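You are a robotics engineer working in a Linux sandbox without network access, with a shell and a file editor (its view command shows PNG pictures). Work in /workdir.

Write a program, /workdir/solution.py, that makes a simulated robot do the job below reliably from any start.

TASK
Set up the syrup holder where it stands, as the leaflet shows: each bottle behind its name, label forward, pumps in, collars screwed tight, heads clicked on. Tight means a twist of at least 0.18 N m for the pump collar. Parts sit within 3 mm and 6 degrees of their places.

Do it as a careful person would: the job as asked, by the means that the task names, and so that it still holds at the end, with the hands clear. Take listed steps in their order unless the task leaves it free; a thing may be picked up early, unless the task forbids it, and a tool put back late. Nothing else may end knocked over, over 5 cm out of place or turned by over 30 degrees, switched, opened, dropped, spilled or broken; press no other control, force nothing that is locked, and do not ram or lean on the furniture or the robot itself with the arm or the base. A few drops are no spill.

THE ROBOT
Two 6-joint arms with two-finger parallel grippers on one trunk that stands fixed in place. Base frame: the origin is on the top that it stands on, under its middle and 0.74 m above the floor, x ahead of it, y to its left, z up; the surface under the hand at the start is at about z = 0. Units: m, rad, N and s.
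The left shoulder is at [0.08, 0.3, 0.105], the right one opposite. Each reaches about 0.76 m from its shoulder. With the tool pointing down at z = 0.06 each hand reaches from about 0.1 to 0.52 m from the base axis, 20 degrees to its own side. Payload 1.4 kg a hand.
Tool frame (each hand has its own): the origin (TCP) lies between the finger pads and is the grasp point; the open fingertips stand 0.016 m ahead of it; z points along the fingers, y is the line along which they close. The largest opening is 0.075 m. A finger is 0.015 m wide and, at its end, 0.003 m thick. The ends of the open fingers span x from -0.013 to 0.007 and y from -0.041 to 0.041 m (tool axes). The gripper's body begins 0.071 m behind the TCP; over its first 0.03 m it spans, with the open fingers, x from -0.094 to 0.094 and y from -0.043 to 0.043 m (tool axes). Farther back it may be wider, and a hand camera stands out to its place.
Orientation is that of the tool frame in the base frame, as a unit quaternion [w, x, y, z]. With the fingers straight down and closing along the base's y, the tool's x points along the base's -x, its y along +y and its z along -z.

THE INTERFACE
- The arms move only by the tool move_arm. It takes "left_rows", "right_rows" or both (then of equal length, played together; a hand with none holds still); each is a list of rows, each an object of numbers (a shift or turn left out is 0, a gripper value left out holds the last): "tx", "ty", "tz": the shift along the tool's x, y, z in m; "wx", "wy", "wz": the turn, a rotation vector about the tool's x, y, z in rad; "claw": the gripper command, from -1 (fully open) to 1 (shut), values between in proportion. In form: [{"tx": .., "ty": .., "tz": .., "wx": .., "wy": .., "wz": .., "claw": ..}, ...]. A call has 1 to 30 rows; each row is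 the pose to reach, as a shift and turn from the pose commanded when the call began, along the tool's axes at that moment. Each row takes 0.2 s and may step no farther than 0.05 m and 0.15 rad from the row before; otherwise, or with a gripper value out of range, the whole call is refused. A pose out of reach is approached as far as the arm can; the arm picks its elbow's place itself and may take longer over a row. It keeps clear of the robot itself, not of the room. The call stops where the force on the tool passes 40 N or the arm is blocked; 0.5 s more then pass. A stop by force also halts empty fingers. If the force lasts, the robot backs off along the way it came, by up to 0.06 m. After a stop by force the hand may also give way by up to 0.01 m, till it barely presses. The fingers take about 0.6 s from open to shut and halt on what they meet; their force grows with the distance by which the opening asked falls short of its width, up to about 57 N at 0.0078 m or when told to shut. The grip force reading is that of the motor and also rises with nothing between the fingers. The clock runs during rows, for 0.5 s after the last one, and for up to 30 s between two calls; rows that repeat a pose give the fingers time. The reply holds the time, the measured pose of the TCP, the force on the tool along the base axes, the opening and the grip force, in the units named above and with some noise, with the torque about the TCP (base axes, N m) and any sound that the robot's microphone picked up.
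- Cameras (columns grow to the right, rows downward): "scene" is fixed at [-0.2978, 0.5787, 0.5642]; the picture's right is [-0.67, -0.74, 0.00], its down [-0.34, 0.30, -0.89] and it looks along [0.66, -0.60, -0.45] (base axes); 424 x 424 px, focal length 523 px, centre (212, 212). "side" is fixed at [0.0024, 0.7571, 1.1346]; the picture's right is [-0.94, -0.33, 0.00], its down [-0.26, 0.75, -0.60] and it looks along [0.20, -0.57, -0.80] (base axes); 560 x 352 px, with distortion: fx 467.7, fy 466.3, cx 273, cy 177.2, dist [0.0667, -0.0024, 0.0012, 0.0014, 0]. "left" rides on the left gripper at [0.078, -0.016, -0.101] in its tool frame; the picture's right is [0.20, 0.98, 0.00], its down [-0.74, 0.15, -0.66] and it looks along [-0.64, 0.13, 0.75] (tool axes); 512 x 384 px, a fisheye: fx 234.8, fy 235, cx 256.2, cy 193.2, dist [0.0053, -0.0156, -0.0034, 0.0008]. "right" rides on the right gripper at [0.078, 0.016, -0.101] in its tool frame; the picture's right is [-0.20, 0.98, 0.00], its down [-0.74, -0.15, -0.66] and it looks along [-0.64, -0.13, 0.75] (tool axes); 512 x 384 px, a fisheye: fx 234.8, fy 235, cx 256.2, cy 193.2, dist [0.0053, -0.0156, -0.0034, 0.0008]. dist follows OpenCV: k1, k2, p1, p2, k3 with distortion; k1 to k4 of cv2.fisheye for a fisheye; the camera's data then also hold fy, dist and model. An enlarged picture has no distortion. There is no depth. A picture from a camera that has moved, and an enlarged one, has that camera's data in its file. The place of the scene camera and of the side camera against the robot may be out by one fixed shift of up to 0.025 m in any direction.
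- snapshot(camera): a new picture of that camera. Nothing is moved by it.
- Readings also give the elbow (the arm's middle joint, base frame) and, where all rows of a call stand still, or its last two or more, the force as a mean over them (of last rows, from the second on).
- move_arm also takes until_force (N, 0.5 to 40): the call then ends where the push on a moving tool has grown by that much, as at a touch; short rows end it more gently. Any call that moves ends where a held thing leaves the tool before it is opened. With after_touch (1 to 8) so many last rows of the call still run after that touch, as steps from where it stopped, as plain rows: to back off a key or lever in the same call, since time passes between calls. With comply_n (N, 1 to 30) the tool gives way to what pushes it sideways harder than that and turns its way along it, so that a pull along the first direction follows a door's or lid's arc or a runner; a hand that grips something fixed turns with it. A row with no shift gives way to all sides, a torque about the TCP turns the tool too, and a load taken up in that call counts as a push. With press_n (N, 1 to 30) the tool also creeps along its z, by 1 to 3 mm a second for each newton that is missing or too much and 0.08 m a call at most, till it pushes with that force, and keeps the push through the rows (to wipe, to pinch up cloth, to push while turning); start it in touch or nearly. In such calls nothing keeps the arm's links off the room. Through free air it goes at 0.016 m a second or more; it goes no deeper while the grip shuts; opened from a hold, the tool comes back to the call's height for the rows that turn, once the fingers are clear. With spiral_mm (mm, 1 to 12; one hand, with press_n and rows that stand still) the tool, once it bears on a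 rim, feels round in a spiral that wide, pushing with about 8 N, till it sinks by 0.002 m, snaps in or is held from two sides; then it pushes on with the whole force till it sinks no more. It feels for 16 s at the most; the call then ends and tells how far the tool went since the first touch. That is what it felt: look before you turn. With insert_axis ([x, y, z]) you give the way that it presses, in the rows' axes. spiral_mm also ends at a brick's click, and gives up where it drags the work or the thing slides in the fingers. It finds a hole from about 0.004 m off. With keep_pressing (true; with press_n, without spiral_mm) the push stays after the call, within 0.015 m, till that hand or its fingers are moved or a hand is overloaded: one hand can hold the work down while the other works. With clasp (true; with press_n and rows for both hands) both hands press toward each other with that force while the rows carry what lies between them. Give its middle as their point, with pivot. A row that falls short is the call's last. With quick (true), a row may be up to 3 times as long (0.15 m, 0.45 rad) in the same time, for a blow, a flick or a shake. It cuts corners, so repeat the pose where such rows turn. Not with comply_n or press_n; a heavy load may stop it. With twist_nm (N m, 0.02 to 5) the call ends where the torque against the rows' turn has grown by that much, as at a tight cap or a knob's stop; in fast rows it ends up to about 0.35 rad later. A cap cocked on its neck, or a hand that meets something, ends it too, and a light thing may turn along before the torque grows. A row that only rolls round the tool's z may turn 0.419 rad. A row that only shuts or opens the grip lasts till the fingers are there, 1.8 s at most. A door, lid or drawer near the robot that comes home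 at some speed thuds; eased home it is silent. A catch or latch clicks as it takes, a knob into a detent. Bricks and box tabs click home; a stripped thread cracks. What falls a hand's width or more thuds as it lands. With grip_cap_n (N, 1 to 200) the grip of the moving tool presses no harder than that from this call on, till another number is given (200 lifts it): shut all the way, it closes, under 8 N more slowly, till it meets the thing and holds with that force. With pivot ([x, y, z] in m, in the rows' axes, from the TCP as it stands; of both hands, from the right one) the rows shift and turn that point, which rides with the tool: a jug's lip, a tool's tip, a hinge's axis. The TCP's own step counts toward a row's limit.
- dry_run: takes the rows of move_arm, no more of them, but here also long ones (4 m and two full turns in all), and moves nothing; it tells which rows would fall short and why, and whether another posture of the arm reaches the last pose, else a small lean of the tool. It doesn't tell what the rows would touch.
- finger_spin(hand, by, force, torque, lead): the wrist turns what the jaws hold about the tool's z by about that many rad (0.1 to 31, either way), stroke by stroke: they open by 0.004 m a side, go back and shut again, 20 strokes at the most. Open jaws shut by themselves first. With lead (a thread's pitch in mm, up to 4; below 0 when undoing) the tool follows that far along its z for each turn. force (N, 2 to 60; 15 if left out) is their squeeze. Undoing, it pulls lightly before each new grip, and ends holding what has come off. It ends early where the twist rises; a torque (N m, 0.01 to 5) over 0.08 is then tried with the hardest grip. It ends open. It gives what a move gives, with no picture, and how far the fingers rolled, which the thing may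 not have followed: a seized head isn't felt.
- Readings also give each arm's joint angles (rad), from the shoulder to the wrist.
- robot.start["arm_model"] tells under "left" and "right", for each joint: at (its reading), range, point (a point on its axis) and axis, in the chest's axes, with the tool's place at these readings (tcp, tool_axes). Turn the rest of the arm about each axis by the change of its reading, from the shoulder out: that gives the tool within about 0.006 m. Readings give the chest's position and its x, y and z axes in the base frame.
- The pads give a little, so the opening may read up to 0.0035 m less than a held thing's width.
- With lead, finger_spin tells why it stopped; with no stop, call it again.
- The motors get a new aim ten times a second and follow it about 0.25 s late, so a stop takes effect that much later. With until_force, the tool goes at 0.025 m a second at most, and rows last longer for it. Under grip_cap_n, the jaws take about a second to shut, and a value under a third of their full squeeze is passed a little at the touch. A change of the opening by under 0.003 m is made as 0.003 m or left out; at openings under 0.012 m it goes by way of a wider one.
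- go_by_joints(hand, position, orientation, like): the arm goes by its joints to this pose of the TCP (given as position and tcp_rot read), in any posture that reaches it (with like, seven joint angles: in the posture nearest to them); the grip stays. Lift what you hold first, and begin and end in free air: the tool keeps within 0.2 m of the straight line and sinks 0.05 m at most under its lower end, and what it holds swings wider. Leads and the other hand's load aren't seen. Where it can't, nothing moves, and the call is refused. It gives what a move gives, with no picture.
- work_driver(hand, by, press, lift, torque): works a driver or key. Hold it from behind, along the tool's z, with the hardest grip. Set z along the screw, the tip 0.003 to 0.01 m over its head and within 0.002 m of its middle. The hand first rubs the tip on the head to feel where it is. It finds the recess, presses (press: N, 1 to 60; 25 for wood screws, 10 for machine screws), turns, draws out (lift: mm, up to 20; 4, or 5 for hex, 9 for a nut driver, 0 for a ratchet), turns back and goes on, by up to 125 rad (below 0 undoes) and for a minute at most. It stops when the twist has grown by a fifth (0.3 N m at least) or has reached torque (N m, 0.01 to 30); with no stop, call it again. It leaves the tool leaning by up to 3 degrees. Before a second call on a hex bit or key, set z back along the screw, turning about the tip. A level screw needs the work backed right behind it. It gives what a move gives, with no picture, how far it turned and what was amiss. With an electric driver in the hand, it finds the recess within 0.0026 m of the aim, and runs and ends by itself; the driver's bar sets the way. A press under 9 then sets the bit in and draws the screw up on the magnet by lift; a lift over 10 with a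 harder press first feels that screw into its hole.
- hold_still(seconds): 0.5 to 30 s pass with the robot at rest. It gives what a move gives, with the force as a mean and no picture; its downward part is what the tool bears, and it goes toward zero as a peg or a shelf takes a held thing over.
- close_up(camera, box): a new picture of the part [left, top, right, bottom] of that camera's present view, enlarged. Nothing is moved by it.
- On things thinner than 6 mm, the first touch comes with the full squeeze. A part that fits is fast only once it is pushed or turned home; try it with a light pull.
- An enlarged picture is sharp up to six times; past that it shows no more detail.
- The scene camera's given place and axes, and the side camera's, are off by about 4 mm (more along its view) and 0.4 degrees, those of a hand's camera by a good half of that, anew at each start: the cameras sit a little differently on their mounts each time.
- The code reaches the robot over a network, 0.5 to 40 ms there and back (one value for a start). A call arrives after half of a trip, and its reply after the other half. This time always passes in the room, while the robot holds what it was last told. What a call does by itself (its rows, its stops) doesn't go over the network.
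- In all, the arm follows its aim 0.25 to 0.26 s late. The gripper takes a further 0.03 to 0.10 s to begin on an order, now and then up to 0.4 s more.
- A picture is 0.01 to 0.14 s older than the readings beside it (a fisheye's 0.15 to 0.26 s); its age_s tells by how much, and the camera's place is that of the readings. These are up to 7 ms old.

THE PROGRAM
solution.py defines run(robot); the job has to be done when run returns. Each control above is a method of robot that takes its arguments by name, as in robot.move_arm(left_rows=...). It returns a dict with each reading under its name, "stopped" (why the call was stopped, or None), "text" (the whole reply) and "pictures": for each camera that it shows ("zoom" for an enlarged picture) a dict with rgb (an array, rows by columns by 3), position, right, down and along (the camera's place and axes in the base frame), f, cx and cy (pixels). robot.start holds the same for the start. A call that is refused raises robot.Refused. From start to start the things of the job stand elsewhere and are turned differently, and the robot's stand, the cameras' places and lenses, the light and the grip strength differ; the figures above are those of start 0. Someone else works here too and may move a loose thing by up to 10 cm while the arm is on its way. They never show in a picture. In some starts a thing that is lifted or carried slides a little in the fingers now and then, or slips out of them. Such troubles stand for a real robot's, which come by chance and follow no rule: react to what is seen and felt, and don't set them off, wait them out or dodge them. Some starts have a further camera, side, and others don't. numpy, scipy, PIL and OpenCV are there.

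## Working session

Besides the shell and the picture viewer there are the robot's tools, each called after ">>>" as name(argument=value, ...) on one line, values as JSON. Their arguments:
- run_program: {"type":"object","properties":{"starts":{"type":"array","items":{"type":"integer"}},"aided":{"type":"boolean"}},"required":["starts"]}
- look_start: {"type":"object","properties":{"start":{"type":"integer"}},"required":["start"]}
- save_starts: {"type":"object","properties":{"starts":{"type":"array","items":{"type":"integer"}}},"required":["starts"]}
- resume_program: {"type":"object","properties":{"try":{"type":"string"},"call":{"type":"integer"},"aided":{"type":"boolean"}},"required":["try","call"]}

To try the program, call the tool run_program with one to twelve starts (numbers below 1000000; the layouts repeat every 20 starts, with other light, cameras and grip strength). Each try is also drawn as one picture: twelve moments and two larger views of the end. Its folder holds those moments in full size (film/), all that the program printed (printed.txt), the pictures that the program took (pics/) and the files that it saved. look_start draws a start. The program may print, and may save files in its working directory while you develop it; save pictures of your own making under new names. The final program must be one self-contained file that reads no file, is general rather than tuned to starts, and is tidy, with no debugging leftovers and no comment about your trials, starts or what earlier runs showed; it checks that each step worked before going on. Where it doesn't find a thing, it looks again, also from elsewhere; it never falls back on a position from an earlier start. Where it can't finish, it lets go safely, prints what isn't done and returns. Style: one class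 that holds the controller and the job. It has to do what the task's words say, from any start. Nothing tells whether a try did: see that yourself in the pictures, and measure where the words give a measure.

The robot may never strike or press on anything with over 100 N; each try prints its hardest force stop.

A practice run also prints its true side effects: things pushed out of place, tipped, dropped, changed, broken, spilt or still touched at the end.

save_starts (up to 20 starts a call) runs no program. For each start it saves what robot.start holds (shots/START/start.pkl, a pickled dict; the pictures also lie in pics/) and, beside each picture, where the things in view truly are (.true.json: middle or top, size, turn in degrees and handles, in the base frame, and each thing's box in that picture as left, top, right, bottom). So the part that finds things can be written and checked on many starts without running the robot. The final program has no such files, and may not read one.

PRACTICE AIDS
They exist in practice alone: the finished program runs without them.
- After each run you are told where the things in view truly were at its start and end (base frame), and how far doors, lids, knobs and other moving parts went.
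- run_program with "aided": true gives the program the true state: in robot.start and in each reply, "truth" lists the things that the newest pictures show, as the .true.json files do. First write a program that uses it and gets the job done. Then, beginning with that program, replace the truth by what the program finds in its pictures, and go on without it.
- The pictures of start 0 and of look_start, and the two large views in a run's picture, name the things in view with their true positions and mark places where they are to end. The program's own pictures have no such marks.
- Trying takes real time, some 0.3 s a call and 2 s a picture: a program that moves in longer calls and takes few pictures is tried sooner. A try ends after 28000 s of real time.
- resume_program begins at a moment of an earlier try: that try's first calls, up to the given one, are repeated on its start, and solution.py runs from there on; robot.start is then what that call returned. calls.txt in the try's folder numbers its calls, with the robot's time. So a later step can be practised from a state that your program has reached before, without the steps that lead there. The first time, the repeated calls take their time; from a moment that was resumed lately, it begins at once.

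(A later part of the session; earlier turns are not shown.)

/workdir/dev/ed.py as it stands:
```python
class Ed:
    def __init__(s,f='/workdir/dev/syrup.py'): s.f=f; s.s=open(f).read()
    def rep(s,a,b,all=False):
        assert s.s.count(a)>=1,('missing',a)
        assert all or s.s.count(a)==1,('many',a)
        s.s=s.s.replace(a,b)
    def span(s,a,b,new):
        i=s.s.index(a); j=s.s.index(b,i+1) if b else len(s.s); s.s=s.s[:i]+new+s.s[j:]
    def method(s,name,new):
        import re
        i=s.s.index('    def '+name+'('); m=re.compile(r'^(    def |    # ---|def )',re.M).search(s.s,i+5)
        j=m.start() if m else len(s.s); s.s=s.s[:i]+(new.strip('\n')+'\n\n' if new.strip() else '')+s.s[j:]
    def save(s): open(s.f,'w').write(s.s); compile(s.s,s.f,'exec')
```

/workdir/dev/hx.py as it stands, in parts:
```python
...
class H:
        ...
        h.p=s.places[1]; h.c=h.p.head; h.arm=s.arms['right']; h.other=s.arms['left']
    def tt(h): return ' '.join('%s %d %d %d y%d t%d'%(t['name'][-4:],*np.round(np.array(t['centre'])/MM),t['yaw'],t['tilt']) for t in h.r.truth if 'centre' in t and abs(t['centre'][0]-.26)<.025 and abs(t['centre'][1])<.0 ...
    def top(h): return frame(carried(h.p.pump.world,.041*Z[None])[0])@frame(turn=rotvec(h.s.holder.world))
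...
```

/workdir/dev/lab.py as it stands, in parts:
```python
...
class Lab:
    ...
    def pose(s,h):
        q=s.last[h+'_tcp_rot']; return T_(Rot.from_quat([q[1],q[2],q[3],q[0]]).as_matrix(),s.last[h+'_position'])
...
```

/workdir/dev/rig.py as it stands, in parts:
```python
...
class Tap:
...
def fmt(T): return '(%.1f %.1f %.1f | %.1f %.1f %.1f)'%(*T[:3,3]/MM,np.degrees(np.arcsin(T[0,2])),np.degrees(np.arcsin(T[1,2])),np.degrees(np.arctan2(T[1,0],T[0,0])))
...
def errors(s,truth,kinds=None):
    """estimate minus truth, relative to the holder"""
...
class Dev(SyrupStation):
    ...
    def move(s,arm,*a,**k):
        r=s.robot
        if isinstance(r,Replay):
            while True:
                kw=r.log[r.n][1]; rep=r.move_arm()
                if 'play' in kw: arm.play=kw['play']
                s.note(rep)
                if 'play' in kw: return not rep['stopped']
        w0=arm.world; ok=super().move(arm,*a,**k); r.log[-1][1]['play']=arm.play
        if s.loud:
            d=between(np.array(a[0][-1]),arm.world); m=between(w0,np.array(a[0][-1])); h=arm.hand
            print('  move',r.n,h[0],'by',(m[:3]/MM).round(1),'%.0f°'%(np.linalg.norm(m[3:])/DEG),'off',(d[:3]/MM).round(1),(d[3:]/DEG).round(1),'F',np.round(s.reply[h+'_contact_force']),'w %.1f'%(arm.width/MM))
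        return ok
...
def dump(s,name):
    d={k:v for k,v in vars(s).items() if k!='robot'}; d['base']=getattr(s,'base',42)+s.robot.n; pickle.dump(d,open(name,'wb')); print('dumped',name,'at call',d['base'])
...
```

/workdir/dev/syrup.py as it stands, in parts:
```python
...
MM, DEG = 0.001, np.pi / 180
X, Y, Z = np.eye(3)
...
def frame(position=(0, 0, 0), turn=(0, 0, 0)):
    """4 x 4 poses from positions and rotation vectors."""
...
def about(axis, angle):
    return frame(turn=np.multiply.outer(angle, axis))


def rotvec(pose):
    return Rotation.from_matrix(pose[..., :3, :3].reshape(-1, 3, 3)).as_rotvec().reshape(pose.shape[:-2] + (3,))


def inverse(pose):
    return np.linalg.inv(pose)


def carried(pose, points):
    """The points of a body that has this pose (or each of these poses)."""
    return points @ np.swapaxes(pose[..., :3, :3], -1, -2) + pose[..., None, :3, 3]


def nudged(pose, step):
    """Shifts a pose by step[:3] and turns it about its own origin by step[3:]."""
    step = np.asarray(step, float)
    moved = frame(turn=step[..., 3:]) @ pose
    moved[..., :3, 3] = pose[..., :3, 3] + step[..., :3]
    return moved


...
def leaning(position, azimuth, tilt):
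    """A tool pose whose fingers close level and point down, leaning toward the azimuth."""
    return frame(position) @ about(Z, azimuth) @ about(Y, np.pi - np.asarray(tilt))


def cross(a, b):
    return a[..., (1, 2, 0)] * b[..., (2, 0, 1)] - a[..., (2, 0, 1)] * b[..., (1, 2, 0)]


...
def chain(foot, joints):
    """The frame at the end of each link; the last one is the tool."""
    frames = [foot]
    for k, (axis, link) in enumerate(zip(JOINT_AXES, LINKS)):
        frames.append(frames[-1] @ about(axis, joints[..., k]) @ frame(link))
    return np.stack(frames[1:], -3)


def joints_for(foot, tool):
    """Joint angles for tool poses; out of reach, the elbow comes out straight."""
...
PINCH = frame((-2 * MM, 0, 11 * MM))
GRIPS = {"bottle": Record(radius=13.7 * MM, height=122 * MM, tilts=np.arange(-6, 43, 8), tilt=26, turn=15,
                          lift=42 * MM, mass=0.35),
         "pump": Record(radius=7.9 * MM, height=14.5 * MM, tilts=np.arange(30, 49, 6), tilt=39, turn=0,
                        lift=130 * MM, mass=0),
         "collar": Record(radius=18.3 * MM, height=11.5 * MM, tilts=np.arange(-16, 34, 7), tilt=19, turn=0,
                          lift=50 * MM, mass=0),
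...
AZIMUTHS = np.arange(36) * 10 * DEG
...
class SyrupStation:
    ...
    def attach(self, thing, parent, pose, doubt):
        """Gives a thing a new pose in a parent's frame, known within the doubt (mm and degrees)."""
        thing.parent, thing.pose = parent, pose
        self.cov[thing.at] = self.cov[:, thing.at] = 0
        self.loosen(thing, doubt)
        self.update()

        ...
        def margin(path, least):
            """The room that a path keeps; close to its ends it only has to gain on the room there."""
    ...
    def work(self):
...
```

```bash
cd /workdir/dev; export OMP_NUM_THREADS=1 OPENBLAS_NUM_THREADS=1; cat > e3.py <<'E'
from ed import Ed
e=Ed()
e.span("def leaning(","def cross(",'''def leaning(position, azimuth, tilt, roll=0.0):
    """A tool pose whose fingers point down, leaning toward the azimuth; without roll they close level."""
    return frame(position) @ about(Z, azimuth) @ about(X, roll) @ about(Y, np.pi - np.asarray(tilt))


''')
e.span("        def tour(stops, counts):","        def margin(",'''        def yaws(poses):
            turn = poses @ inverse(goal)
            return about(Z, np.arctan2(turn[:, 1, 0] - turn[:, 0, 1], turn[:, 0, 0] + turn[:, 1, 1]))

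        def tour(stops, counts):
            leans = rotvec(inverse(yaws(stops)) @ stops @ inverse(goal))
            joints, leans, places = (np.vstack([*map(np.linspace, values, values[1:], counts)])
                                     for values in (joints_for(arm.foot, stops), leans, stops[:, :3, 3]))
            path = chain(arm.foot, joints)[:, -1]
            if load:
                path = yaws(path) @ frame(turn=leans) @ goal
                path[:, :3, 3] = places
            return path

''')
e.method("grasps",'''
    def grasps(self, thing, roll=0.0):
        """The tool's poses in a thing's frame, by azimuth and tilt."""
        grip = GRIPS[thing.kind]
        return leaning(grip.height * Z, AZIMUTHS[:, None], grip.tilts * DEG, roll) @ inverse(PINCH)
''')
e.rep("def merits(self, arm, thing, pose, roughly=False):","def merits(self, arm, thing, pose, roughly=False, roll=0.0):")
e.rep("tools = pose @ self.grasps(thing)\n","tools = pose @ self.grasps(thing, roll)\n")
e.method("plans",'''
    def holds(self, arm, thing):
        """The merits and poses of the grasps that take a thing up. In a corner, a light thing is taken askew."""
        rolls = (0.0,) if thing.kind in ("bottle", "pump") else (0.0, -15 * DEG, 15 * DEG)
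        merits = np.array([self.merits(arm, thing, thing.world, roll=roll) * (0.2 if roll else 1) for roll in rolls])
        grasps = np.array([self.grasps(thing, roll) for roll in rolls])
        return merits.max(0), np.choose(merits.argmax(0)[..., None, None], grasps)

    def plans(self, thing, goal):
        """Ways to bring a thing to a goal in one grasp, the best first."""
        plans = []
        for arm in self.arms.values():
            (here, grasps), there = self.holds(arm, thing), self.merits(arm, thing, goal)
            stretch = sum(np.linalg.norm((pose - arm.foot)[:2, 3]) for pose in (thing.world, goal))
            for index in zip(*np.nonzero(here > 0)):
                turn = 0 if GRIPS[thing.kind].turn else np.argmax(there[:, index[1]]) - index[0]
                pair = here[index], there[index[0] + turn, index[1]]
                if min(pair) > 0:
                    plans.append(Record(merit=min(pair) * (1 + 0.1 * max(pair)) - stretch, arm=arm, grasp=grasps[index],
                                        goal=goal @ about(Z, turn * AZIMUTHS[1])))
        return sorted(plans, key=lambda plan: -plan.merit)
''')
e.rep("""        ends = [[self.merits(arm, thing, pose) for arm in self.arms.values()] for pose in (thing.world, goal)]
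""","""        ends = list(zip(*[(self.holds(arm, thing)[0], self.merits(arm, thing, goal)) for arm in self.arms.values()]))
""")
e.rep("""        pose = inverse(arm.world) @ thing.world
        pose[1, 3] -= carried(pose, grip.height * Z[None])[0, 1]
        arm.held = thing
        self.attach(thing, arm, pose, (1, 0.3, 1, 1.5, 1.5, 1.5))
""","""        pinch = inverse(arm.world) @ thing.world @ frame(grip.height * Z)
        pinch = nudged(pinch, np.r_[-pinch[1, 3] * Y, cross(Y, pinch[:3, 2]) * pinch[1, 2]])  # the pads square it up
        arm.held = thing
        self.attach(thing, arm, pinch @ frame(-grip.height * Z), (1, 0.3, 1, 1.5, 1.5, 1.5))
""")
e.save()
E
python e3.py; python - <<'E'
from syrup import *
p=about(X,.26); q=nudged(p,np.r_[0,0,0,cross(Y,p[:3,2])*p[1,2]]); print(p[:3,2],q[:3,2])
E
(timeout 570 python dry.py "[6,9,0,4]" > /tmp/d0.txt 2>&1 &) ; timeout 570 python dry.py "[5,1,2,8,10]" > /tmp/d1.txt 2>&1; sleep 45; cat /tmp/d0.txt /tmp/d1.txt
```

```text
[ 0.         -0.25708055  0.96638998] [ 0.         -0.01155967  0.99993318]
6  48s min:l-40/26 car:r119/42 van:l-40/26 pum:r40/42 pum:r49/36 pum:r40/42 col:l-40/33 Tr130 col:l-49/26 Tl120 col:l-40/26 Tl130 SLACK-0.01 hea:r20/40 SLACK0.00 hea:r20/33 hea:r2/42
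9  138s min:l-50/26 min:l-100/26 car:l-40/26 van:l-30/26 pum:r59/42 pum:r59/36 pum:r49/36 col:l-60/26 Tr110 col:l-50/26 Tl120 col:l-100/16 col:l-49/26 Tl110 hea:r-20/19 hea:l-30/33 hea:r29/26 hea:l-30/40 hea:r52/15 hea:r47/42
0  73s min:l-40/26 car:l9/42 van:l-70/34 van:l-50/26 pum:l0/48 pum:l-20/48 pum:r59/36 col:l-40/26 Tl120 SLACK0.01 col:l-40/26 Tl120 col:l-29/26 Tl120 SLACK-0.01 hea:l-10/40 SLACK0.00 hea:r29/40 hea:r-1/36
4  54s min:l-120/42 car:l-19/26 van:l-40/26 pum:r40/42 pum:r49/36 pum:r40/42 col:l-40/33 Tr130 col:l-49/26 Tl120 col:l-40/26 Tl130 SLACK-0.01 hea:r20/40 SLACK0.02 hea:r20/33 hea:r9/47
5  61s min:l-40/26 car:l-40/26 van:l0/42 pum:r40/42 pum:r49/36 pum:r40/42 col:l-40/33 Tr130 col:l-49/26 Tl120 col:l-40/26 Tl130 SLACK-0.01 hea:r20/40 SLACK0.01 hea:r-7/42 hea:r-17/42 hea:r0/47
1  53s min:l39/34 min:l-19/34 car:l-80/26 van:l-40/26 pum:l-60/42 pum:r40/42 pum:r39/36 col:l-59/26 Tr120 col:l-40/26 Tl130 SLACK0.02 col:l-40/26 Tl130 SLACK0.01 hea:r19/47 hea:r20/40 hea:r-11/36
2  74s min:l-40/26 car:l-40/26 van:l-40/26 pum:r40/42 pum:r49/36 pum:r40/42 col:l-40/33 Tr130 col:l-49/26 Tl120 col:l-40/26 Tl130 SLACK-0.01 hea:r20/40 SLACK-0.00 hea:r-1/36 hea:r-29/9 hea:l-30/40
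8  70s min:l-40/26 car:l0/34 car:r89/34 van:l-10/26 pum:r40/42 pum:r49/36 pum:r40/42 col:l-39/33 Tr130 col:l-49/26 Tl120 col:l-40/26 Tl130 SLACK-0.01 hea:r20/40 SLACK-0.00 hea:r29/26 hea:r0/40
10  57s min:l-40/26 car:l-40/26 van:l20/34 pum:l-60/42 pum:r40/42 pum:r39/36 col:l-60/26 Tr120 col:l-39/26 Tl130 SLACK0.02 col:l-40/26 Tl130 SLACK0.01 hea:r19/47 SLACK0.01 hea:r29/33 hea:r-11/36
```

```bash
cd /workdir/dev; cat > full.py <<'E'
from rig import *
import contextlib
def brief(truth): return '; '.join('%s %d %d %d y%d t%d'%(t['name'].replace('syrup ','').replace('pump ','').replace(' bottle','')[:4],*np.round(np.array(t['centre'])/MM),t['yaw'],t['tilt']) for t in truth if 'tilt' in t and any(k in t['name'] for k in('bottle','pump','holder','board')))
class Full(Dev):
    loud=True; base=0
    def attempt(s,step,place):
        print('#### %s y=%d call %d t=%.0f'%(step.__name__,place.y/MM,s.robot.n,s.reply['t']),flush=True)
        dump(s,'s%03d.pkl'%s.robot.n)
        out=super().attempt(step,place)
        if s.robot.truth: print('  truth',brief(s.robot.truth)); print('  err',errors(s,s.robot.truth))
        if step.__name__=='tighten': print('  tight',place.tight,round(place.turned/DEG),fmt(place.collar.pose))
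        return out
    def recover(s):
        print('  TROUBLE call',s.robot.n); traceback.print_exc(limit=-4,file=sys.stdout); dump(s,'r%03d.pkl'%s.robot.n)
        if s.robot.truth: print('  truth',brief(s.robot.truth))
        s.troubles=getattr(s,'troubles',[])+['%d:%s'%(s.robot.n,sys.exc_info()[1])]
        super().recover()
    def take(s,thing,plan):
        s.focus=[thing]; t=plan.goal@plan.grasp; u=thing.world@plan.grasp
        print('  take',thing.name,fmt(thing.world),plan.arm.hand,*['%d/%d'%(np.degrees(np.arctan2(t[1,2],t[0,2])),round(np.degrees(np.arccos(-t[2,2])))) for t in (u,t)],'to',fmt(plan.goal))
        super().take(thing,plan)
    def press(s,arm,force):
        super().press(arm,force); print('  press',s.robot.n,force,np.round(s.reply[arm.hand+'_contact_force']))
    def sight(s,*a,**k):
        o=super().sight(*a,**k); print('  off',(o/MM).round(1)); return o
    def screw(s,arm,collar,angle,*a):
        o=super().screw(arm,collar,angle,*a); print('  screw %d torque %.2f'%(angle/DEG,s.reply[arm.hand+'_torque'][2])); return o
def go(robot):
    r=Tap(robot); verdict='done'
    with open('trace.txt','w') as f, contextlib.redirect_stdout(f):
        s=Full(r)
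        try: s.work()
        except Exception as x: traceback.print_exc(file=f); verdict='FAILED %r'%x; dump(s,'fail.pkl')
        r.save()
    print(verdict,'calls',r.n,'min %.0f'%((time.time()-r.t0)/60),getattr(s,'troubles',''))
E
cat > ../solution.py <<'E'
import os, sys
os.environ['OMP_NUM_THREADS']=os.environ['OPENBLAS_NUM_THREADS']='1'
sys.path.insert(0,'/workdir/dev')
from full import go
def run(robot): go(robot)
E
mkdir -p vers; cp syrup.py vers/syrup_027.py; free -m; df -h /workdir | tail -1
```

```text
               total        used        free      shared  buff/cache   available
Mem:            3984         320        3540          13         343        3663
Swap:              0           0           0
/dev/vda        252G  2.7G   79G   4% /
```

>>> run_program(starts=[100,101,105,106,108,109,112,113], aided=true)

```text
start 100: the program ran to its end; ended at 1454 s after 1067 calls; force stops 0; side effects: none; picture: runs/027_start100/film.png
truly, at the start (base frame, m): vanilla syrup bottle middle [0.417, 0.21, 0.073], turned 83.0 degrees; syrup pump middle [0.425, 0.038, 0.094], turned -90.0 degrees; caramel syrup bottle middle [0.405, 0.098, 0.073], turned 169.0 degrees; syrup pump middle [0.425, -0.027, 0.094], turned -90.0 degrees; mint syrup bottle middle [0.42, 0.29, 0.073], turned -90.0 degrees; syrup pump middle [0.425, -0.092, 0.094], turned -90.0 degrees; pump collar middle [0.223, 0.285, 0.017], turned 90.0 degrees; pump head middle [0.211, -0.079, 0.019], turned -134.0 degrees; pump collar middle [0.291, 0.285, 0.017], turned 90.0 degrees; pump head middle [0.282, -0.086, 0.019], turned 0.0 degrees; pump collar middle [0.353, 0.285, 0.017], turned 90.0 degrees; pump head middle [0.344, -0.086, 0.019], turned 0.0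 degrees; syrup leaflet middle [0.586, -0.38, 0.133], turned -94.0 degrees; small drying board middle [0.335, 0.1, 0.067], turned -90.0 degrees; syrup holder middle [0.265, 0.1, 0.025], turned -90.0 degrees; teal t-shirt middle [0.306, -0.637, 0.037], its own corners (two of the hem, then the upper outer ends) [[0.29, -0.655, 0.005], [0.299, -0.604, 0.006], [0.27, -0.549, 0.005], [0.356, -0.682, 0.005]], the middle of its top edge [0.303, -0.609, 0.068], 18% lying open
truly, at the end (base frame, m): vanilla syrup bottle middle [0.265, 0.175, 0.081], turned -92.0 degrees; syrup pump middle [0.265, 0.175, 0.106], turned -142.0 degrees; caramel syrup bottle middle [0.265, 0.1, 0.081], turned -93.0 degrees; syrup pump middle [0.266, 0.1, 0.106], turned -107.0 degrees; mint syrup bottle middle [0.266, 0.025, 0.081], turned -91.0 degrees; syrup pump middle [0.265, 0.024, 0.106], turned -53.0 degrees; pump collar middle [0.265, 0.175, 0.143], turned -20.0 degrees; pump head middle [0.25, 0.175, 0.186], turned -89.0 degrees; pump collar middle [0.266, 0.025, 0.143], turned 82.0 degrees; pump head middle [0.25, 0.101, 0.186], turned -91.0 degrees; pump collar middle [0.265, 0.1, 0.143], turned 80.0 degrees; pump head middle [0.25, 0.025, 0.186], turned -92.0 degrees; syrup holder middle [0.265, 0.1, 0.025], turned -90.0 degrees; small drying board middle [0.335, 0.1, 0.067], turned -90.0 degrees; syrup leaflet middle [0.586, -0.38, 0.133], turned -94.0 degrees
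done calls 1067 min 44 ['983:the head does not click onto the pump of the mint']

start 101: the program ran to its end; ended at 1333 s after 979 calls; force stops 0; side effects: none; picture: runs/027_start101/film.png
truly, at the start (base frame, m): vanilla syrup bottle middle [0.431, 0.15, 0.073], turned -90.0 degrees; syrup pump middle [0.425, -0.012, 0.094], turned -90.0 degrees; caramel syrup bottle middle [0.439, 0.067, 0.073], turned -18.0 degrees; syrup pump middle [0.425, -0.077, 0.094], turned -90.0 degrees; mint syrup bottle middle [0.436, 0.24, 0.073], turned 130.0 degrees; syrup pump middle [0.425, -0.142, 0.094], turned -90.0 degrees; pump collar middle [0.214, 0.246, 0.017], turned 165.0 degrees; pump head middle [0.219, -0.116, 0.019], turned 9.0 degrees; pump collar middle [0.291, 0.235, 0.017], turned 90.0 degrees; pump head middle [0.282, -0.136, 0.019], turned 0.0 degrees; pump collar middle [0.353, 0.235, 0.017], turned 90.0 degrees; pump head middle [0.344, -0.136, 0.019], turned 0.0 degrees; syrup leaflet middle [0.599, -0.322, 0.133], turned -90.0 degrees; small drying board middle [0.335, 0.05, 0.067], turned -90.0 degrees; syrup holder middle [0.265, 0.05, 0.025], turned -90.0 degrees; teal t-shirt middle [0.306, -0.687, 0.037], its own corners (two of the hem, then the upper outer ends) [[0.29, -0.705, 0.005], [0.299, -0.654, 0.006], [0.27, -0.599, 0.005], [0.356, -0.732, 0.005]], the middle of its top edge [0.303, -0.659, 0.068], 18% lying open
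truly, at the end (base frame, m): vanilla syrup bottle middle [0.266, 0.125, 0.081], turned -93.0 degrees; syrup pump middle [0.267, 0.125, 0.106], turned -87.0 degrees; caramel syrup bottle middle [0.265, 0.05, 0.081], turned -93.0 degrees; syrup pump middle [0.266, 0.05, 0.106], turned -68.0 degrees; mint syrup bottle middle [0.265, -0.025, 0.081], turned -93.0 degrees; syrup pump middle [0.265, -0.025, 0.106], turned -59.0 degrees; pump collar middle [0.266, 0.125, 0.143], turned 48.0 degrees; pump head middle [0.25, 0.051, 0.186], turned -93.0 degrees; pump collar middle [0.265, -0.025, 0.143], turned 101.0 degrees; pump head middle [0.251, 0.125, 0.186], turned -91.0 degrees; pump collar middle [0.265, 0.05, 0.143], turned 78.0 degrees; pump head middle [0.249, -0.024, 0.186], turned -92.0 degrees; syrup holder middle [0.265, 0.05, 0.025], turned -90.0 degrees; small drying board middle [0.335, 0.05, 0.067], turned -90.0 degrees; syrup leaflet middle [0.599, -0.322, 0.133], turned -90.0 degrees
done calls 979 min 39 ['229:the fingers missed the pump', '888:the head slipped']

start 105: the program ran to its end; ended at 1225 s after 966 calls; force stops 0; side effects: none; picture: runs/027_start105/film.png
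truly, at the start (base frame, m): vanilla syrup bottle middle [0.4, 0.106, 0.073], turned -177.0 degrees; syrup pump middle [0.425, -0.062, 0.094], turned -90.0 degrees; caramel syrup bottle middle [0.42, 0.014, 0.073], turned -90.0 degrees; syrup pump middle [0.425, -0.127, 0.094], turned -90.0 degrees; mint syrup bottle middle [0.42, 0.19, 0.073], turned -90.0 degrees; syrup pump middle [0.425, -0.192, 0.094], turned -90.0 degrees; pump collar middle [0.223, 0.185, 0.017], turned 90.0 degrees; pump head middle [0.194, -0.161, 0.019], turned -82.0 degrees; pump collar middle [0.291, 0.185, 0.017], turned 90.0 degrees; pump head middle [0.282, -0.186, 0.019], turned 0.0 degrees; pump collar middle [0.353, 0.185, 0.017], turned 90.0 degrees; pump head middle [0.361, -0.166, 0.019], turned 18.0 degrees; syrup leaflet middle [0.546, -0.459, 0.133], turned -90.0 degrees; small drying board middle [0.335, 0.0, 0.067], turned -90.0 degrees; syrup holder middle [0.265, 0.0, 0.025], turned -90.0 degrees; yellow bar cloth middle [0.321, 0.699, 0.023], its own corners [[0.331, 0.802, 0.012], [0.331, 0.694, 0.005], [0.335, 0.575, 0.038], [0.234, 0.734, 0.005]], 33% lying open
truly, at the end (base frame, m): vanilla syrup bottle middle [0.266, 0.076, 0.081], turned -92.0 degrees; syrup pump middle [0.265, -0.074, 0.106], turned -61.0 degrees; caramel syrup bottle middle [0.265, 0.0, 0.081], turned -93.0 degrees; syrup pump middle [0.264, 0.0, 0.106], turned -65.0 degrees; mint syrup bottle middle [0.265, -0.075, 0.081], turned -93.0 degrees; syrup pump middle [0.267, 0.076, 0.106], turned -111.0 degrees; pump collar middle [0.265, -0.075, 0.143], turned 137.0 degrees; pump head middle [0.194, -0.161, 0.019], turned -82.0 degrees; pump collar middle [0.265, 0.0, 0.143], turned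 97.0 degrees; pump head middle [0.251, 0.077, 0.186], turned -91.0 degrees; pump collar middle [0.266, 0.076, 0.143], turned 82.0 degrees; pump head middle [0.361, -0.166, 0.019], turned 18.0 degrees; syrup holder middle [0.265, 0.0, 0.025], turned -90.0 degrees; small drying board middle [0.335, 0.0, 0.067], turned -90.0 degrees
FAILED RuntimeError('the fingers missed the head') calls 966 min 34 ['704:the head slipped', '777:the fingers missed the head', '840:the fingers missed the head', '903:the fingers missed the head']

start 106: the program ran to its end; ended at 1109 s after 824 calls; force stops 0; side effects: none; picture: runs/027_start106/film.png
truly, at the start (base frame, m): vanilla syrup bottle middle [0.42, 0.102, 0.073], turned -90.0 degrees; syrup pump middle [0.425, -0.062, 0.094], turned -90.0 degrees; caramel syrup bottle middle [0.401, 0.015, 0.073], turned 139.0 degrees; syrup pump middle [0.425, -0.127, 0.094], turned -90.0 degrees; mint syrup bottle middle [0.42, 0.19, 0.073], turned -90.0 degrees; syrup pump middle [0.425, -0.192, 0.094], turned -90.0 degrees; pump collar middle [0.223, 0.185, 0.017], turned 90.0 degrees; pump head middle [0.22, -0.186, 0.019], turned 0.0 degrees; pump collar middle [0.291, 0.185, 0.017], turned 90.0 degrees; pump head middle [0.282, -0.186, 0.019], turned 0.0 degrees; pump collar middle [0.353, 0.185, 0.017], turned 90.0 degrees; pump head middle [0.351, -0.168, 0.019], turned -25.0 degrees; syrup leaflet middle [0.581, -0.456, 0.133], turned -90.0 degrees; small drying board middle [0.335, 0.0, 0.067], turned -90.0 degrees; syrup holder middle [0.265, 0.0, 0.025], turned -90.0 degrees; yellow bar cloth middle [0.321, 0.699, 0.023], its own corners [[0.331, 0.802, 0.012], [0.331, 0.694, 0.005], [0.335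, 0.575, 0.038], [0.234, 0.734, 0.005]], 33% lying open
truly, at the end (base frame, m): vanilla syrup bottle middle [0.266, 0.075, 0.081], turned -93.0 degrees; syrup pump middle [0.265, -0.075, 0.106], turned -97.0 degrees; caramel syrup bottle middle [0.265, 0.0, 0.081], turned -93.0 degrees; syrup pump middle [0.265, 0.075, 0.106], turned -47.0 degrees; mint syrup bottle middle [0.265, -0.075, 0.081], turned -93.0 degrees; syrup pump middle [0.265, 0.0, 0.106], turned -48.0 degrees; pump collar middle [0.265, -0.075, 0.143], turned 119.0 degrees; pump head middle [0.25, 0.075, 0.186], turned -91.0 degrees; pump collar middle [0.265, 0.0, 0.143], turned 108.0 degrees; pump head middle [0.25, 0.0, 0.186], turned -89.0 degrees; pump collar middle [0.266, 0.075, 0.143], turned 76.0 degrees; pump head middle [0.25, -0.074, 0.186], turned -93.0 degrees; syrup holder middle [0.265, 0.0, 0.025], turned -90.0 degrees; small drying board middle [0.335, 0.0, 0.067], turned -90.0 degrees
done calls 824 min 32

start 108: the program ran to its end; ended at 1285 s after 949 calls; force stops 0; side effects: none; picture: runs/027_start108/film.png
truly, at the start (base frame, m): vanilla syrup bottle middle [0.427, 0.111, 0.073], turned -139.0 degrees; syrup pump middle [0.425, -0.062, 0.094], turned -90.0 degrees; caramel syrup bottle middle [0.406, 0.016, 0.073], turned 110.0 degrees; syrup pump middle [0.425, -0.127, 0.094], turned -90.0 degrees; mint syrup bottle middle [0.42, 0.19, 0.073], turned -90.0 degrees; syrup pump middle [0.425, -0.192, 0.094], turned -90.0 degrees; pump collar middle [0.21, 0.18, 0.017], turned -26.0 degrees; pump head middle [0.22, -0.186, 0.019], turned 0.0 degrees; pump collar middle [0.291, 0.185, 0.017], turned 90.0 degrees; pump head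 middle [0.275, -0.173, 0.019], turned -174.0 degrees; pump collar middle [0.353, 0.185, 0.017], turned 90.0 degrees; pump head middle [0.344, -0.186, 0.019], turned 0.0 degrees; syrup leaflet middle [0.589, -0.463, 0.133], turned -94.0 degrees; small drying board middle [0.335, 0.0, 0.067], turned -90.0 degrees; syrup holder middle [0.265, 0.0, 0.025], turned -90.0 degrees; yellow bar cloth middle [0.321, 0.699, 0.023], its own corners [[0.331, 0.802, 0.012], [0.331, 0.694, 0.005], [0.335, 0.575, 0.038], [0.234, 0.734, 0.005]], 33% lying open
truly, at the end (base frame, m): vanilla syrup bottle middle [0.266, 0.075, 0.081], turned -93.0 degrees; syrup pump middle [0.264, -0.074, 0.106], turned -109.0 degrees; caramel syrup bottle middle [0.265, 0.001, 0.081], turned -92.0 degrees; syrup pump middle [0.266, 0.075, 0.106], turned -114.0 degrees; mint syrup bottle middle [0.264, -0.075, 0.081], turned -93.0 degrees; syrup pump middle [0.265, 0.001, 0.106], turned -75.0 degrees; pump collar middle [0.264, -0.075, 0.143], turned 22.0 degrees; pump head middle [0.251, 0.075, 0.186], turned -90.0 degrees; pump collar middle [0.265, 0.001, 0.143], turned 72.0 degrees; pump head middle [0.249, 0.001, 0.186], turned -91.0 degrees; pump collar middle [0.266, 0.075, 0.143], turned 77.0 degrees; pump head middle [0.249, -0.074, 0.186], turned -92.0 degrees; syrup holder middle [0.265, 0.0, 0.025], turned -90.0 degrees; small drying board middle [0.335, 0.0, 0.067], turned -90.0 degrees
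done calls 949 min 37

start 109: the program ran to its end; ended at 787 s after 856 calls; force stops 0; side effects: none; picture: runs/027_start109/film.png
truly, at the start (base frame, m): vanilla syrup bottle middle [0.37, 0.152, 0.073], turned -90.0 degrees; syrup pump middle [0.375, -0.012, 0.094], turned -90.0 degrees; caramel syrup bottle middle [0.37, 0.064, 0.073], turned -90.0 degrees; syrup pump middle [0.375, -0.077, 0.094], turned -90.0 degrees; mint syrup bottle middle [0.381, 0.245, 0.073], turned 115.0 degrees; syrup pump middle [0.375, -0.142, 0.094], turned -90.0 degrees; pump collar middle [0.173, 0.235, 0.017], turned 90.0 degrees; pump head middle [0.162, -0.109, 0.019], turned 175.0 degrees; pump collar middle [0.241, 0.235, 0.017], turned 90.0 degrees; pump head middle [0.232, -0.136, 0.019], turned 0.0 degrees; pump collar middle [0.303, 0.235, 0.017], turned 90.0 degrees; pump head middle [0.315, -0.118, 0.019], turned 178.0 degrees; syrup leaflet middle [0.519, -0.426, 0.133], turned -91.0 degrees; syrup holder middle [0.215, 0.05, 0.025], turned -90.0 degrees; small drying board middle [0.285, 0.05, 0.067], turned -90.0 degrees; teal t-shirt middle [0.256, -0.687, 0.037], its own corners (two of the hem, then the upper outer ends) [[0.24, -0.705, 0.005], [0.249, -0.654, 0.006], [0.22, -0.599, 0.005], [0.306, -0.732, 0.005]], the middle of its top edge [0.253, -0.659, 0.068], 18% lying open
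truly, at the end (base frame, m): vanilla syrup bottle middle [0.215, 0.122, 0.081], turned -90.0 degrees; syrup pump middle [0.215, 0.121, 0.106], turned -74.0 degrees; caramel syrup bottle middle [0.214, 0.047, 0.081], turned -90.0 degrees; syrup pump middle [0.139, 0.016, 0.03], turned -148.0 degrees; mint syrup bottle middle [0.174, -0.047, 0.068], turned -105.0 degrees; syrup pump middle [0.215, 0.047, 0.106], turned -90.0 degrees; pump collar middle [0.173, 0.234, 0.017], turned 90.0 degrees; pump head middle [0.162, -0.109, 0.019], turned 175.0 degrees; pump collar middle [0.22, -0.018, 0.035], turned 165.0 degrees; pump head middle [0.232, -0.136, 0.019], turned 0.0 degrees; pump collar middle [0.303, 0.234, 0.017], turned 90.0 degrees; pump head middle [0.314, -0.119, 0.019], turned 178.0 degrees; syrup holder middle [0.214, 0.048, 0.025], turned -90.0 degrees; small drying board middle [0.285, 0.049, 0.067], turned -90.0 degrees
FAILED RuntimeError('the collar is not where it was') calls 856 min 25 ['150:the mint does not go into its pocket', '246:the mint does not go into its pocket', '342:the mint does not go into its pocket', '513:the fingers missed the pump', '709:the collar is not where it was', '758:the collar is not where it was', '807:the collar is not where it was']

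start 112: the program ran to its end; ended at 1225 s after 930 calls; force stops 0; side effects: none; picture: runs/027_start112/film.png
truly, at the start (base frame, m): vanilla syrup bottle middle [0.42, 0.102, 0.073], turned -90.0 degrees; syrup pump middle [0.425, -0.062, 0.094], turned -90.0 degrees; caramel syrup bottle middle [0.42, 0.014, 0.073], turned -90.0 degrees; syrup pump middle [0.425, -0.127, 0.094], turned -90.0 degrees; mint syrup bottle middle [0.42, 0.19, 0.073], turned -90.0 degrees; syrup pump middle [0.425, -0.192, 0.094], turned -90.0 degrees; pump collar middle [0.223, 0.185, 0.017], turned 90.0 degrees; pump head middle [0.22, -0.186, 0.019], turned 0.0 degrees; pump collar middle [0.291, 0.185, 0.017], turned 90.0 degrees; pump head middle [0.282, -0.186, 0.019], turned 0.0 degrees; pump collar middle [0.349, 0.205, 0.017], turned -119.0 degrees; pump head middle [0.344, -0.186, 0.019], turned 0.0 degrees; syrup leaflet middle [0.593, -0.48, 0.133], turned -92.0 degrees; small drying board middle [0.335, 0.0, 0.067], turned -90.0 degrees; syrup holder middle [0.265, 0.0, 0.025], turned -90.0 degrees; yellow bar cloth middle [0.321, 0.699, 0.023], its own corners [[0.331, 0.802, 0.012], [0.331, 0.694, 0.005], [0.335, 0.575, 0.038], [0.234, 0.734, 0.005]], 33% lying open
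truly, at the end (base frame, m): vanilla syrup bottle middle [0.266, 0.075, 0.081], turned -93.0 degrees; syrup pump middle [0.265, -0.074, 0.106], turned -75.0 degrees; caramel syrup bottle middle [0.265, 0.001, 0.081], turned -92.0 degrees; syrup pump middle [0.265, 0.0, 0.106], turned -65.0 degrees; mint syrup bottle middle [0.264, -0.075, 0.081], turned -93.0 degrees; syrup pump middle [0.266, 0.075, 0.106], turned -114.0 degrees; pump collar middle [0.264, -0.075, 0.143], turned 125.0 degrees; pump head middle [0.25, 0.075, 0.186], turned -92.0 degrees; pump collar middle [0.265, 0.001, 0.143], turned 45.0 degrees; pump head middle [0.25, 0.0, 0.186], turned -90.0 degrees; pump collar middle [0.266, 0.075, 0.143], turned -133.0 degrees; pump head middle [0.249, -0.073, 0.186], turned -93.0 degrees; syrup holder middle [0.265, 0.0, 0.025], turned -91.0 degrees; small drying board middle [0.335, 0.0, 0.067], turned -90.0 degrees
done calls 930 min 36

start 113: the program ran to its end; ended at 2220 s after 1693 calls; force stops 1, the hardest at 40 N; side effects: syrup head1 is still touched; picture: runs/027_start113/film.png
truly, at the start (base frame, m): vanilla syrup bottle middle [0.42, 0.102, 0.073], turned -90.0 degrees; syrup pump middle [0.425, -0.062, 0.094], turned -90.0 degrees; caramel syrup bottle middle [0.42, 0.014, 0.073], turned -90.0 degrees; syrup pump middle [0.425, -0.127, 0.094], turned -90.0 degrees; mint syrup bottle middle [0.423, 0.208, 0.073], turned 8.0 degrees; syrup pump middle [0.425, -0.192, 0.094], turned -90.0 degrees; pump collar middle [0.208, 0.195, 0.017], turned 149.0 degrees; pump head middle [0.22, -0.186, 0.019], turned 0.0 degrees; pump collar middle [0.291, 0.185, 0.017], turned 90.0 degrees; pump head middle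 [0.282, -0.186, 0.019], turned 0.0 degrees; pump collar middle [0.353, 0.185, 0.017], turned 90.0 degrees; pump head middle [0.344, -0.186, 0.019], turned 0.0 degrees; syrup leaflet middle [0.575, -0.478, 0.133], turned -91.0 degrees; small drying board middle [0.335, 0.0, 0.067], turned -90.0 degrees; syrup holder middle [0.265, 0.0, 0.025], turned -90.0 degrees; yellow bar cloth middle [0.321, 0.699, 0.023], its own corners [[0.331, 0.802, 0.012], [0.331, 0.694, 0.005], [0.335, 0.575, 0.038], [0.234, 0.734, 0.005]], 33% lying open
truly, at the end (base frame, m): vanilla syrup bottle middle [0.267, 0.076, 0.081], turned -92.0 degrees; syrup pump middle [0.265, -0.075, 0.106], turned 107.0 degrees; caramel syrup bottle middle [0.267, 0.001, 0.081], turned -91.0 degrees; syrup pump middle [0.267, 0.001, 0.106], turned -81.0 degrees; mint syrup bottle middle [0.265, -0.074, 0.081], turned -92.0 degrees; syrup pump middle [0.267, 0.076, 0.106], turned -63.0 degrees; pump collar middle [0.265, -0.074, 0.143], turned -85.0 degrees; pump head middle [0.251, 0.076, 0.186], turned -92.0 degrees; pump collar middle [0.267, 0.001, 0.143], turned 73.0 degrees; pump head middle [0.25, 0.01, 0.199], turned -91.0 degrees; pump collar middle [0.267, 0.076, 0.143], turned 60.0 degrees; pump head middle [0.344, -0.185, 0.019], turned 0.0 degrees; syrup holder middle [0.265, 0.0, 0.025], turned -91.0 degrees; small drying board middle [0.335, 0.0, 0.067], turned -90.0 degrees
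FAILED RuntimeError('the head does not click onto the pump of the caramel') calls 1693 min 68 ['164:the fingers missed the pump', '357:the collar is not where it was', '405:the collar is not where it was', '453:the collar is not where it was', '1350:the head does not click onto the pump of the caramel', '1471:the head does not click onto the pump of the caramel', '1594:the head does not click onto the pump of the caramel']
```

```bash
cd /workdir/runs; sed -n '/#### put_bottle/,$p' 027_start109/trace.txt | head -64 | cut -c1-170
```

```text
#### put_bottle y=-75 call 42 t=56
dumped s042.pkl at call 42
  take mint (367.5 250.3 7.7 | 0.2 -0.1 116.4) left 16/26 -98/26 to (207.7 -23.9 15.5 | 0.1 -0.0 1.4)
  move 43 l by [138.3  25.6 -49.8] 60° off [-1.7  0.5 -1.2] [ 0.1  0.2 -0.5] F [ 3. -2.  2.] w 42.9
  move 44 r by [-17.8  38.2   8.4] 37° off [-0.4 -2.6  0.8] [-0.1  0.5 -0.3] F [-1.  0. -2.] w 74.9
  look 45 l W ok min 113:0.84
  look 46 l Z ok min 113:0.81
  move 47 l by [ 12.6   0.9 -20.4] 1° off [1.9 1.1 1. ] [-0.4 -0.1  0.1] F [-1. -0.  0.] w 42.9
  look 48 l Z ok min 113:0.79
  move 49 l by [  2.7   0.8 -16.6] 1° off [-0.9  0.2  0.8] [-0.  -0.1  0.4] F [-1. -1.  0.] w 42.9
  look 50 l Z ok min 110:0.85
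  move 52 l by [ 0.  0. 49.] 0° off [-5.2  1.2 -8.2] [ 0.3  2.6 -0.2] F [-2.  0. -6.] w 26.9
  look 53 l Z ok min 104:0.80 held(358.0 251.2 49.0 | 2.2 -0.2 116.0)
  move 54 l by [-146.3 -266.9   14.5] 115° off [ 1.4  2.9 -5.6] [ 1.9 -1.1 -0.1] F [-4.  8. -9.] w 26.9
  look 55 l W ok min 104:0.61 held(213.8 -17.3 58.3 | -1.2 -2.1 1.5)
  look 56 l Z ok min 103:0.83 held(213.7 -15.8 59.2 | -1.2 -2.5 2.1)
  move 57 l by [-2.2 -3.3 -9.7] 3° off [ 0.9  0.5 -0.8] [ 0.3 -0.   0. ] F [-2.  3. -7.] w 26.9
  look 58 l Z ok min 103:0.81 held(210.0 -22.3 50.3 | 0.0 -0.2 1.7)
  look 59 r Z ok min 125:0.75 held(208.4 -24.3 49.6 | 0.9 0.6 2.0)
  off [ 1.1  1.4 34.1]
  move 60 l by [-2.8 -3.1  0. ] 2° off [-0.8  1.7  1.9] [-0.1 -0.1  0.1] F [-2.  3. -4.] w 26.9
  look 61 l Z ok min 104:0.78 held(206.6 -23.6 51.1 | 0.0 -0.7 0.6)
  look 62 r Z ok min 125:0.74 held(206.6 -23.8 51.2 | 0.1 -0.4 90.7)
  off [-0.7  2.1 35.7]
   ! 63 move_arm None ['left hand out of reach, approached as far as the arm can: row 24 (row 24: joint 4 at its end (1 is at the shoulder); short by 0.002 m and 0.052 ra
   ! 64 move_arm None ['left hand out of reach, approached as far as the arm can: row 3 (row 3: joint 4 at its end (1 is at the shoulder); short by 0.003 m and 0.07 rad)'
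  move 64 l by [ 7.  -8.1 -1.8] 90° off [ 0.2 -1.8 -3.9] [-2.  -0.9 37.4] F [ 1. -2. -3.] w 26.9
  look 65 l Z ok min 105:0.82 held(211.9 -36.1 45.4 | -1.2 1.4 37.9)
  look 66 r Z ok min 173:0.75 held(211.3 -35.9 45.6 | -1.3 1.6 37.8)
  off [  4.3 -10.5  30.6]
   ! 67 move_arm None ['left hand out of reach, approached as far as the arm can: row 3 (row 3: joint 4 at its end (1 is at the shoulder); short by 0.003 m and 0.07 rad)'
  move 67 l by [0.1 2.5 3.5] 37° off [-0.9 -1.8 -7. ] [-2.2 -1.  35.2] F [ 2. -1. -2.] w 26.9
  look 68 l Z ok min 105:0.81 held(210.6 -35.3 41.9 | -1.4 1.6 35.8)
  look 69 r Z ok hol 56:0.43 min 173:0.73 held(210.4 -35.2 42.2 | -1.5 1.7 35.7)
  off [ 3.7 -9.9 27.3]
   ! 70 move_arm None ['left hand out of reach, approached as far as the arm can: row 3 (row 3: joint 4 at its end (1 is at the shoulder); short by 0.003 m and 0.07 rad)'
  move 70 l by [0.7 1.6 6.8] 35° off [-0.9 -2.  -6.9] [-3.2 -1.2 33.2] F [ 2. -2. -1.] w 26.9
  look 71 l Z ok min 105:0.81 held(211.3 -37.0 42.0 | -1.8 2.3 33.9)
  look 72 r Z ok hol 56:0.41 min 173:0.73 held(211.2 -37.0 42.1 | -1.9 2.4 33.9)
  off [  4.4 -11.7  27.3]
   ! 73 move_arm None ['left hand out of reach, approached as far as the arm can: row 3 (row 3: joint 4 at its end (1 is at the shoulder); short by 0.003 m and 0.07 rad)'
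  move 73 l by [0.7 1.9 6.9] 33° off [-1.3 -1.8 -6.6] [-3.6 -1.4 31.6] F [ 2. -2. -1.] w 26.9
  look 74 l Z ok min 105:0.80 held(211.7 -37.8 42.1 | -2.1 2.8 32.2)
  look 75 r Z ok min 173:0.72 held(211.6 -37.8 42.1 | -2.2 2.9 32.2)
  off [  4.9 -12.6  27.4]
   ! 76 move_arm None ['left hand out of reach, approached as far as the arm can: row 3 (row 3: joint 4 at its end (1 is at the shoulder); short by 0.001 m and 0.07 rad)'
  move 76 l by [  0.9   1.8 -13.2] 32° off [-1.6 -0.6 12.8] [-4.2 -1.7 29.7] F [-2.  3. -4.] w 26.9
  look 77 l Z ok min 104:0.81 held(211.5 -38.0 42.0 | -2.4 3.3 30.6)
  look 78 r Z ok hol 55:0.44 min 173:0.71 held(211.4 -38.1 41.9 | -2.4 3.4 30.6)
  off [  4.6 -12.9  27.3]
   ! 79 move_arm None ['left hand out of reach, approached as far as the arm can: row 2 (row 2: joint 4 at its end (1 is at the shoulder); short by 0.007 m and 0.14 rad)'
  move 79 l by [ 1.5  1.1 21. ] 30° off [ -2.1  -1.3 -21.6] [-5.  -1.8 28.1] F [-1.  2. -2.] w 26.9
  look 80 l W ok min 104:0.70 held(211.7 -39.7 41.7 | -2.7 4.1 28.8)
  look 81 l Z ok min 105:0.78 held(211.8 -39.5 42.1 | -2.3 4.0 28.9)
   ! 82 move_arm None ['left hand out of reach, approached as far as the arm can: row 3 (row 3: joint 4 at its end (1 is at the shoulder); short by 0.003 m and 0.07 rad)'
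  move 82 l by [1.1 1.9 7. ] 29° off [-1.1 -1.9 -6.9] [-5.3 -1.6 27. ] F [ 1. -1.  2.] w 26.9
  look 83 l Z ok min 105:0.83 held(212.0 -40.0 42.4 | -2.4 4.4 27.8)
  look 84 r Z ok min 174:0.74 held(211.7 -40.2 42.1 | -2.6 4.4 27.7)
  off [  4.9 -15.1  27.6]
   ! 85 move_arm None ['left hand out of reach, approached as far as the arm can: row 3 (row 3: joint 4 at its end (1 is at the shoulder); short by 0.003 m and 0.07 rad)'
  move 85 l by [1.5 1.3 7. ] 28° off [-1.9 -0.9 -7.2] [-6.  -1.8 25.5] F [ 3. -1.  3.] w 26.9
  look 86 l Z ok min 105:0.82 held(211.8 -40.8 41.9 | -2.9 5.0 26.3)
  look 87 r Z ok min 173:0.76 held(211.7 -40.8 42.1 | -3.0 5.1 26.3)
  off [  5.1 -15.6  27.6]
```

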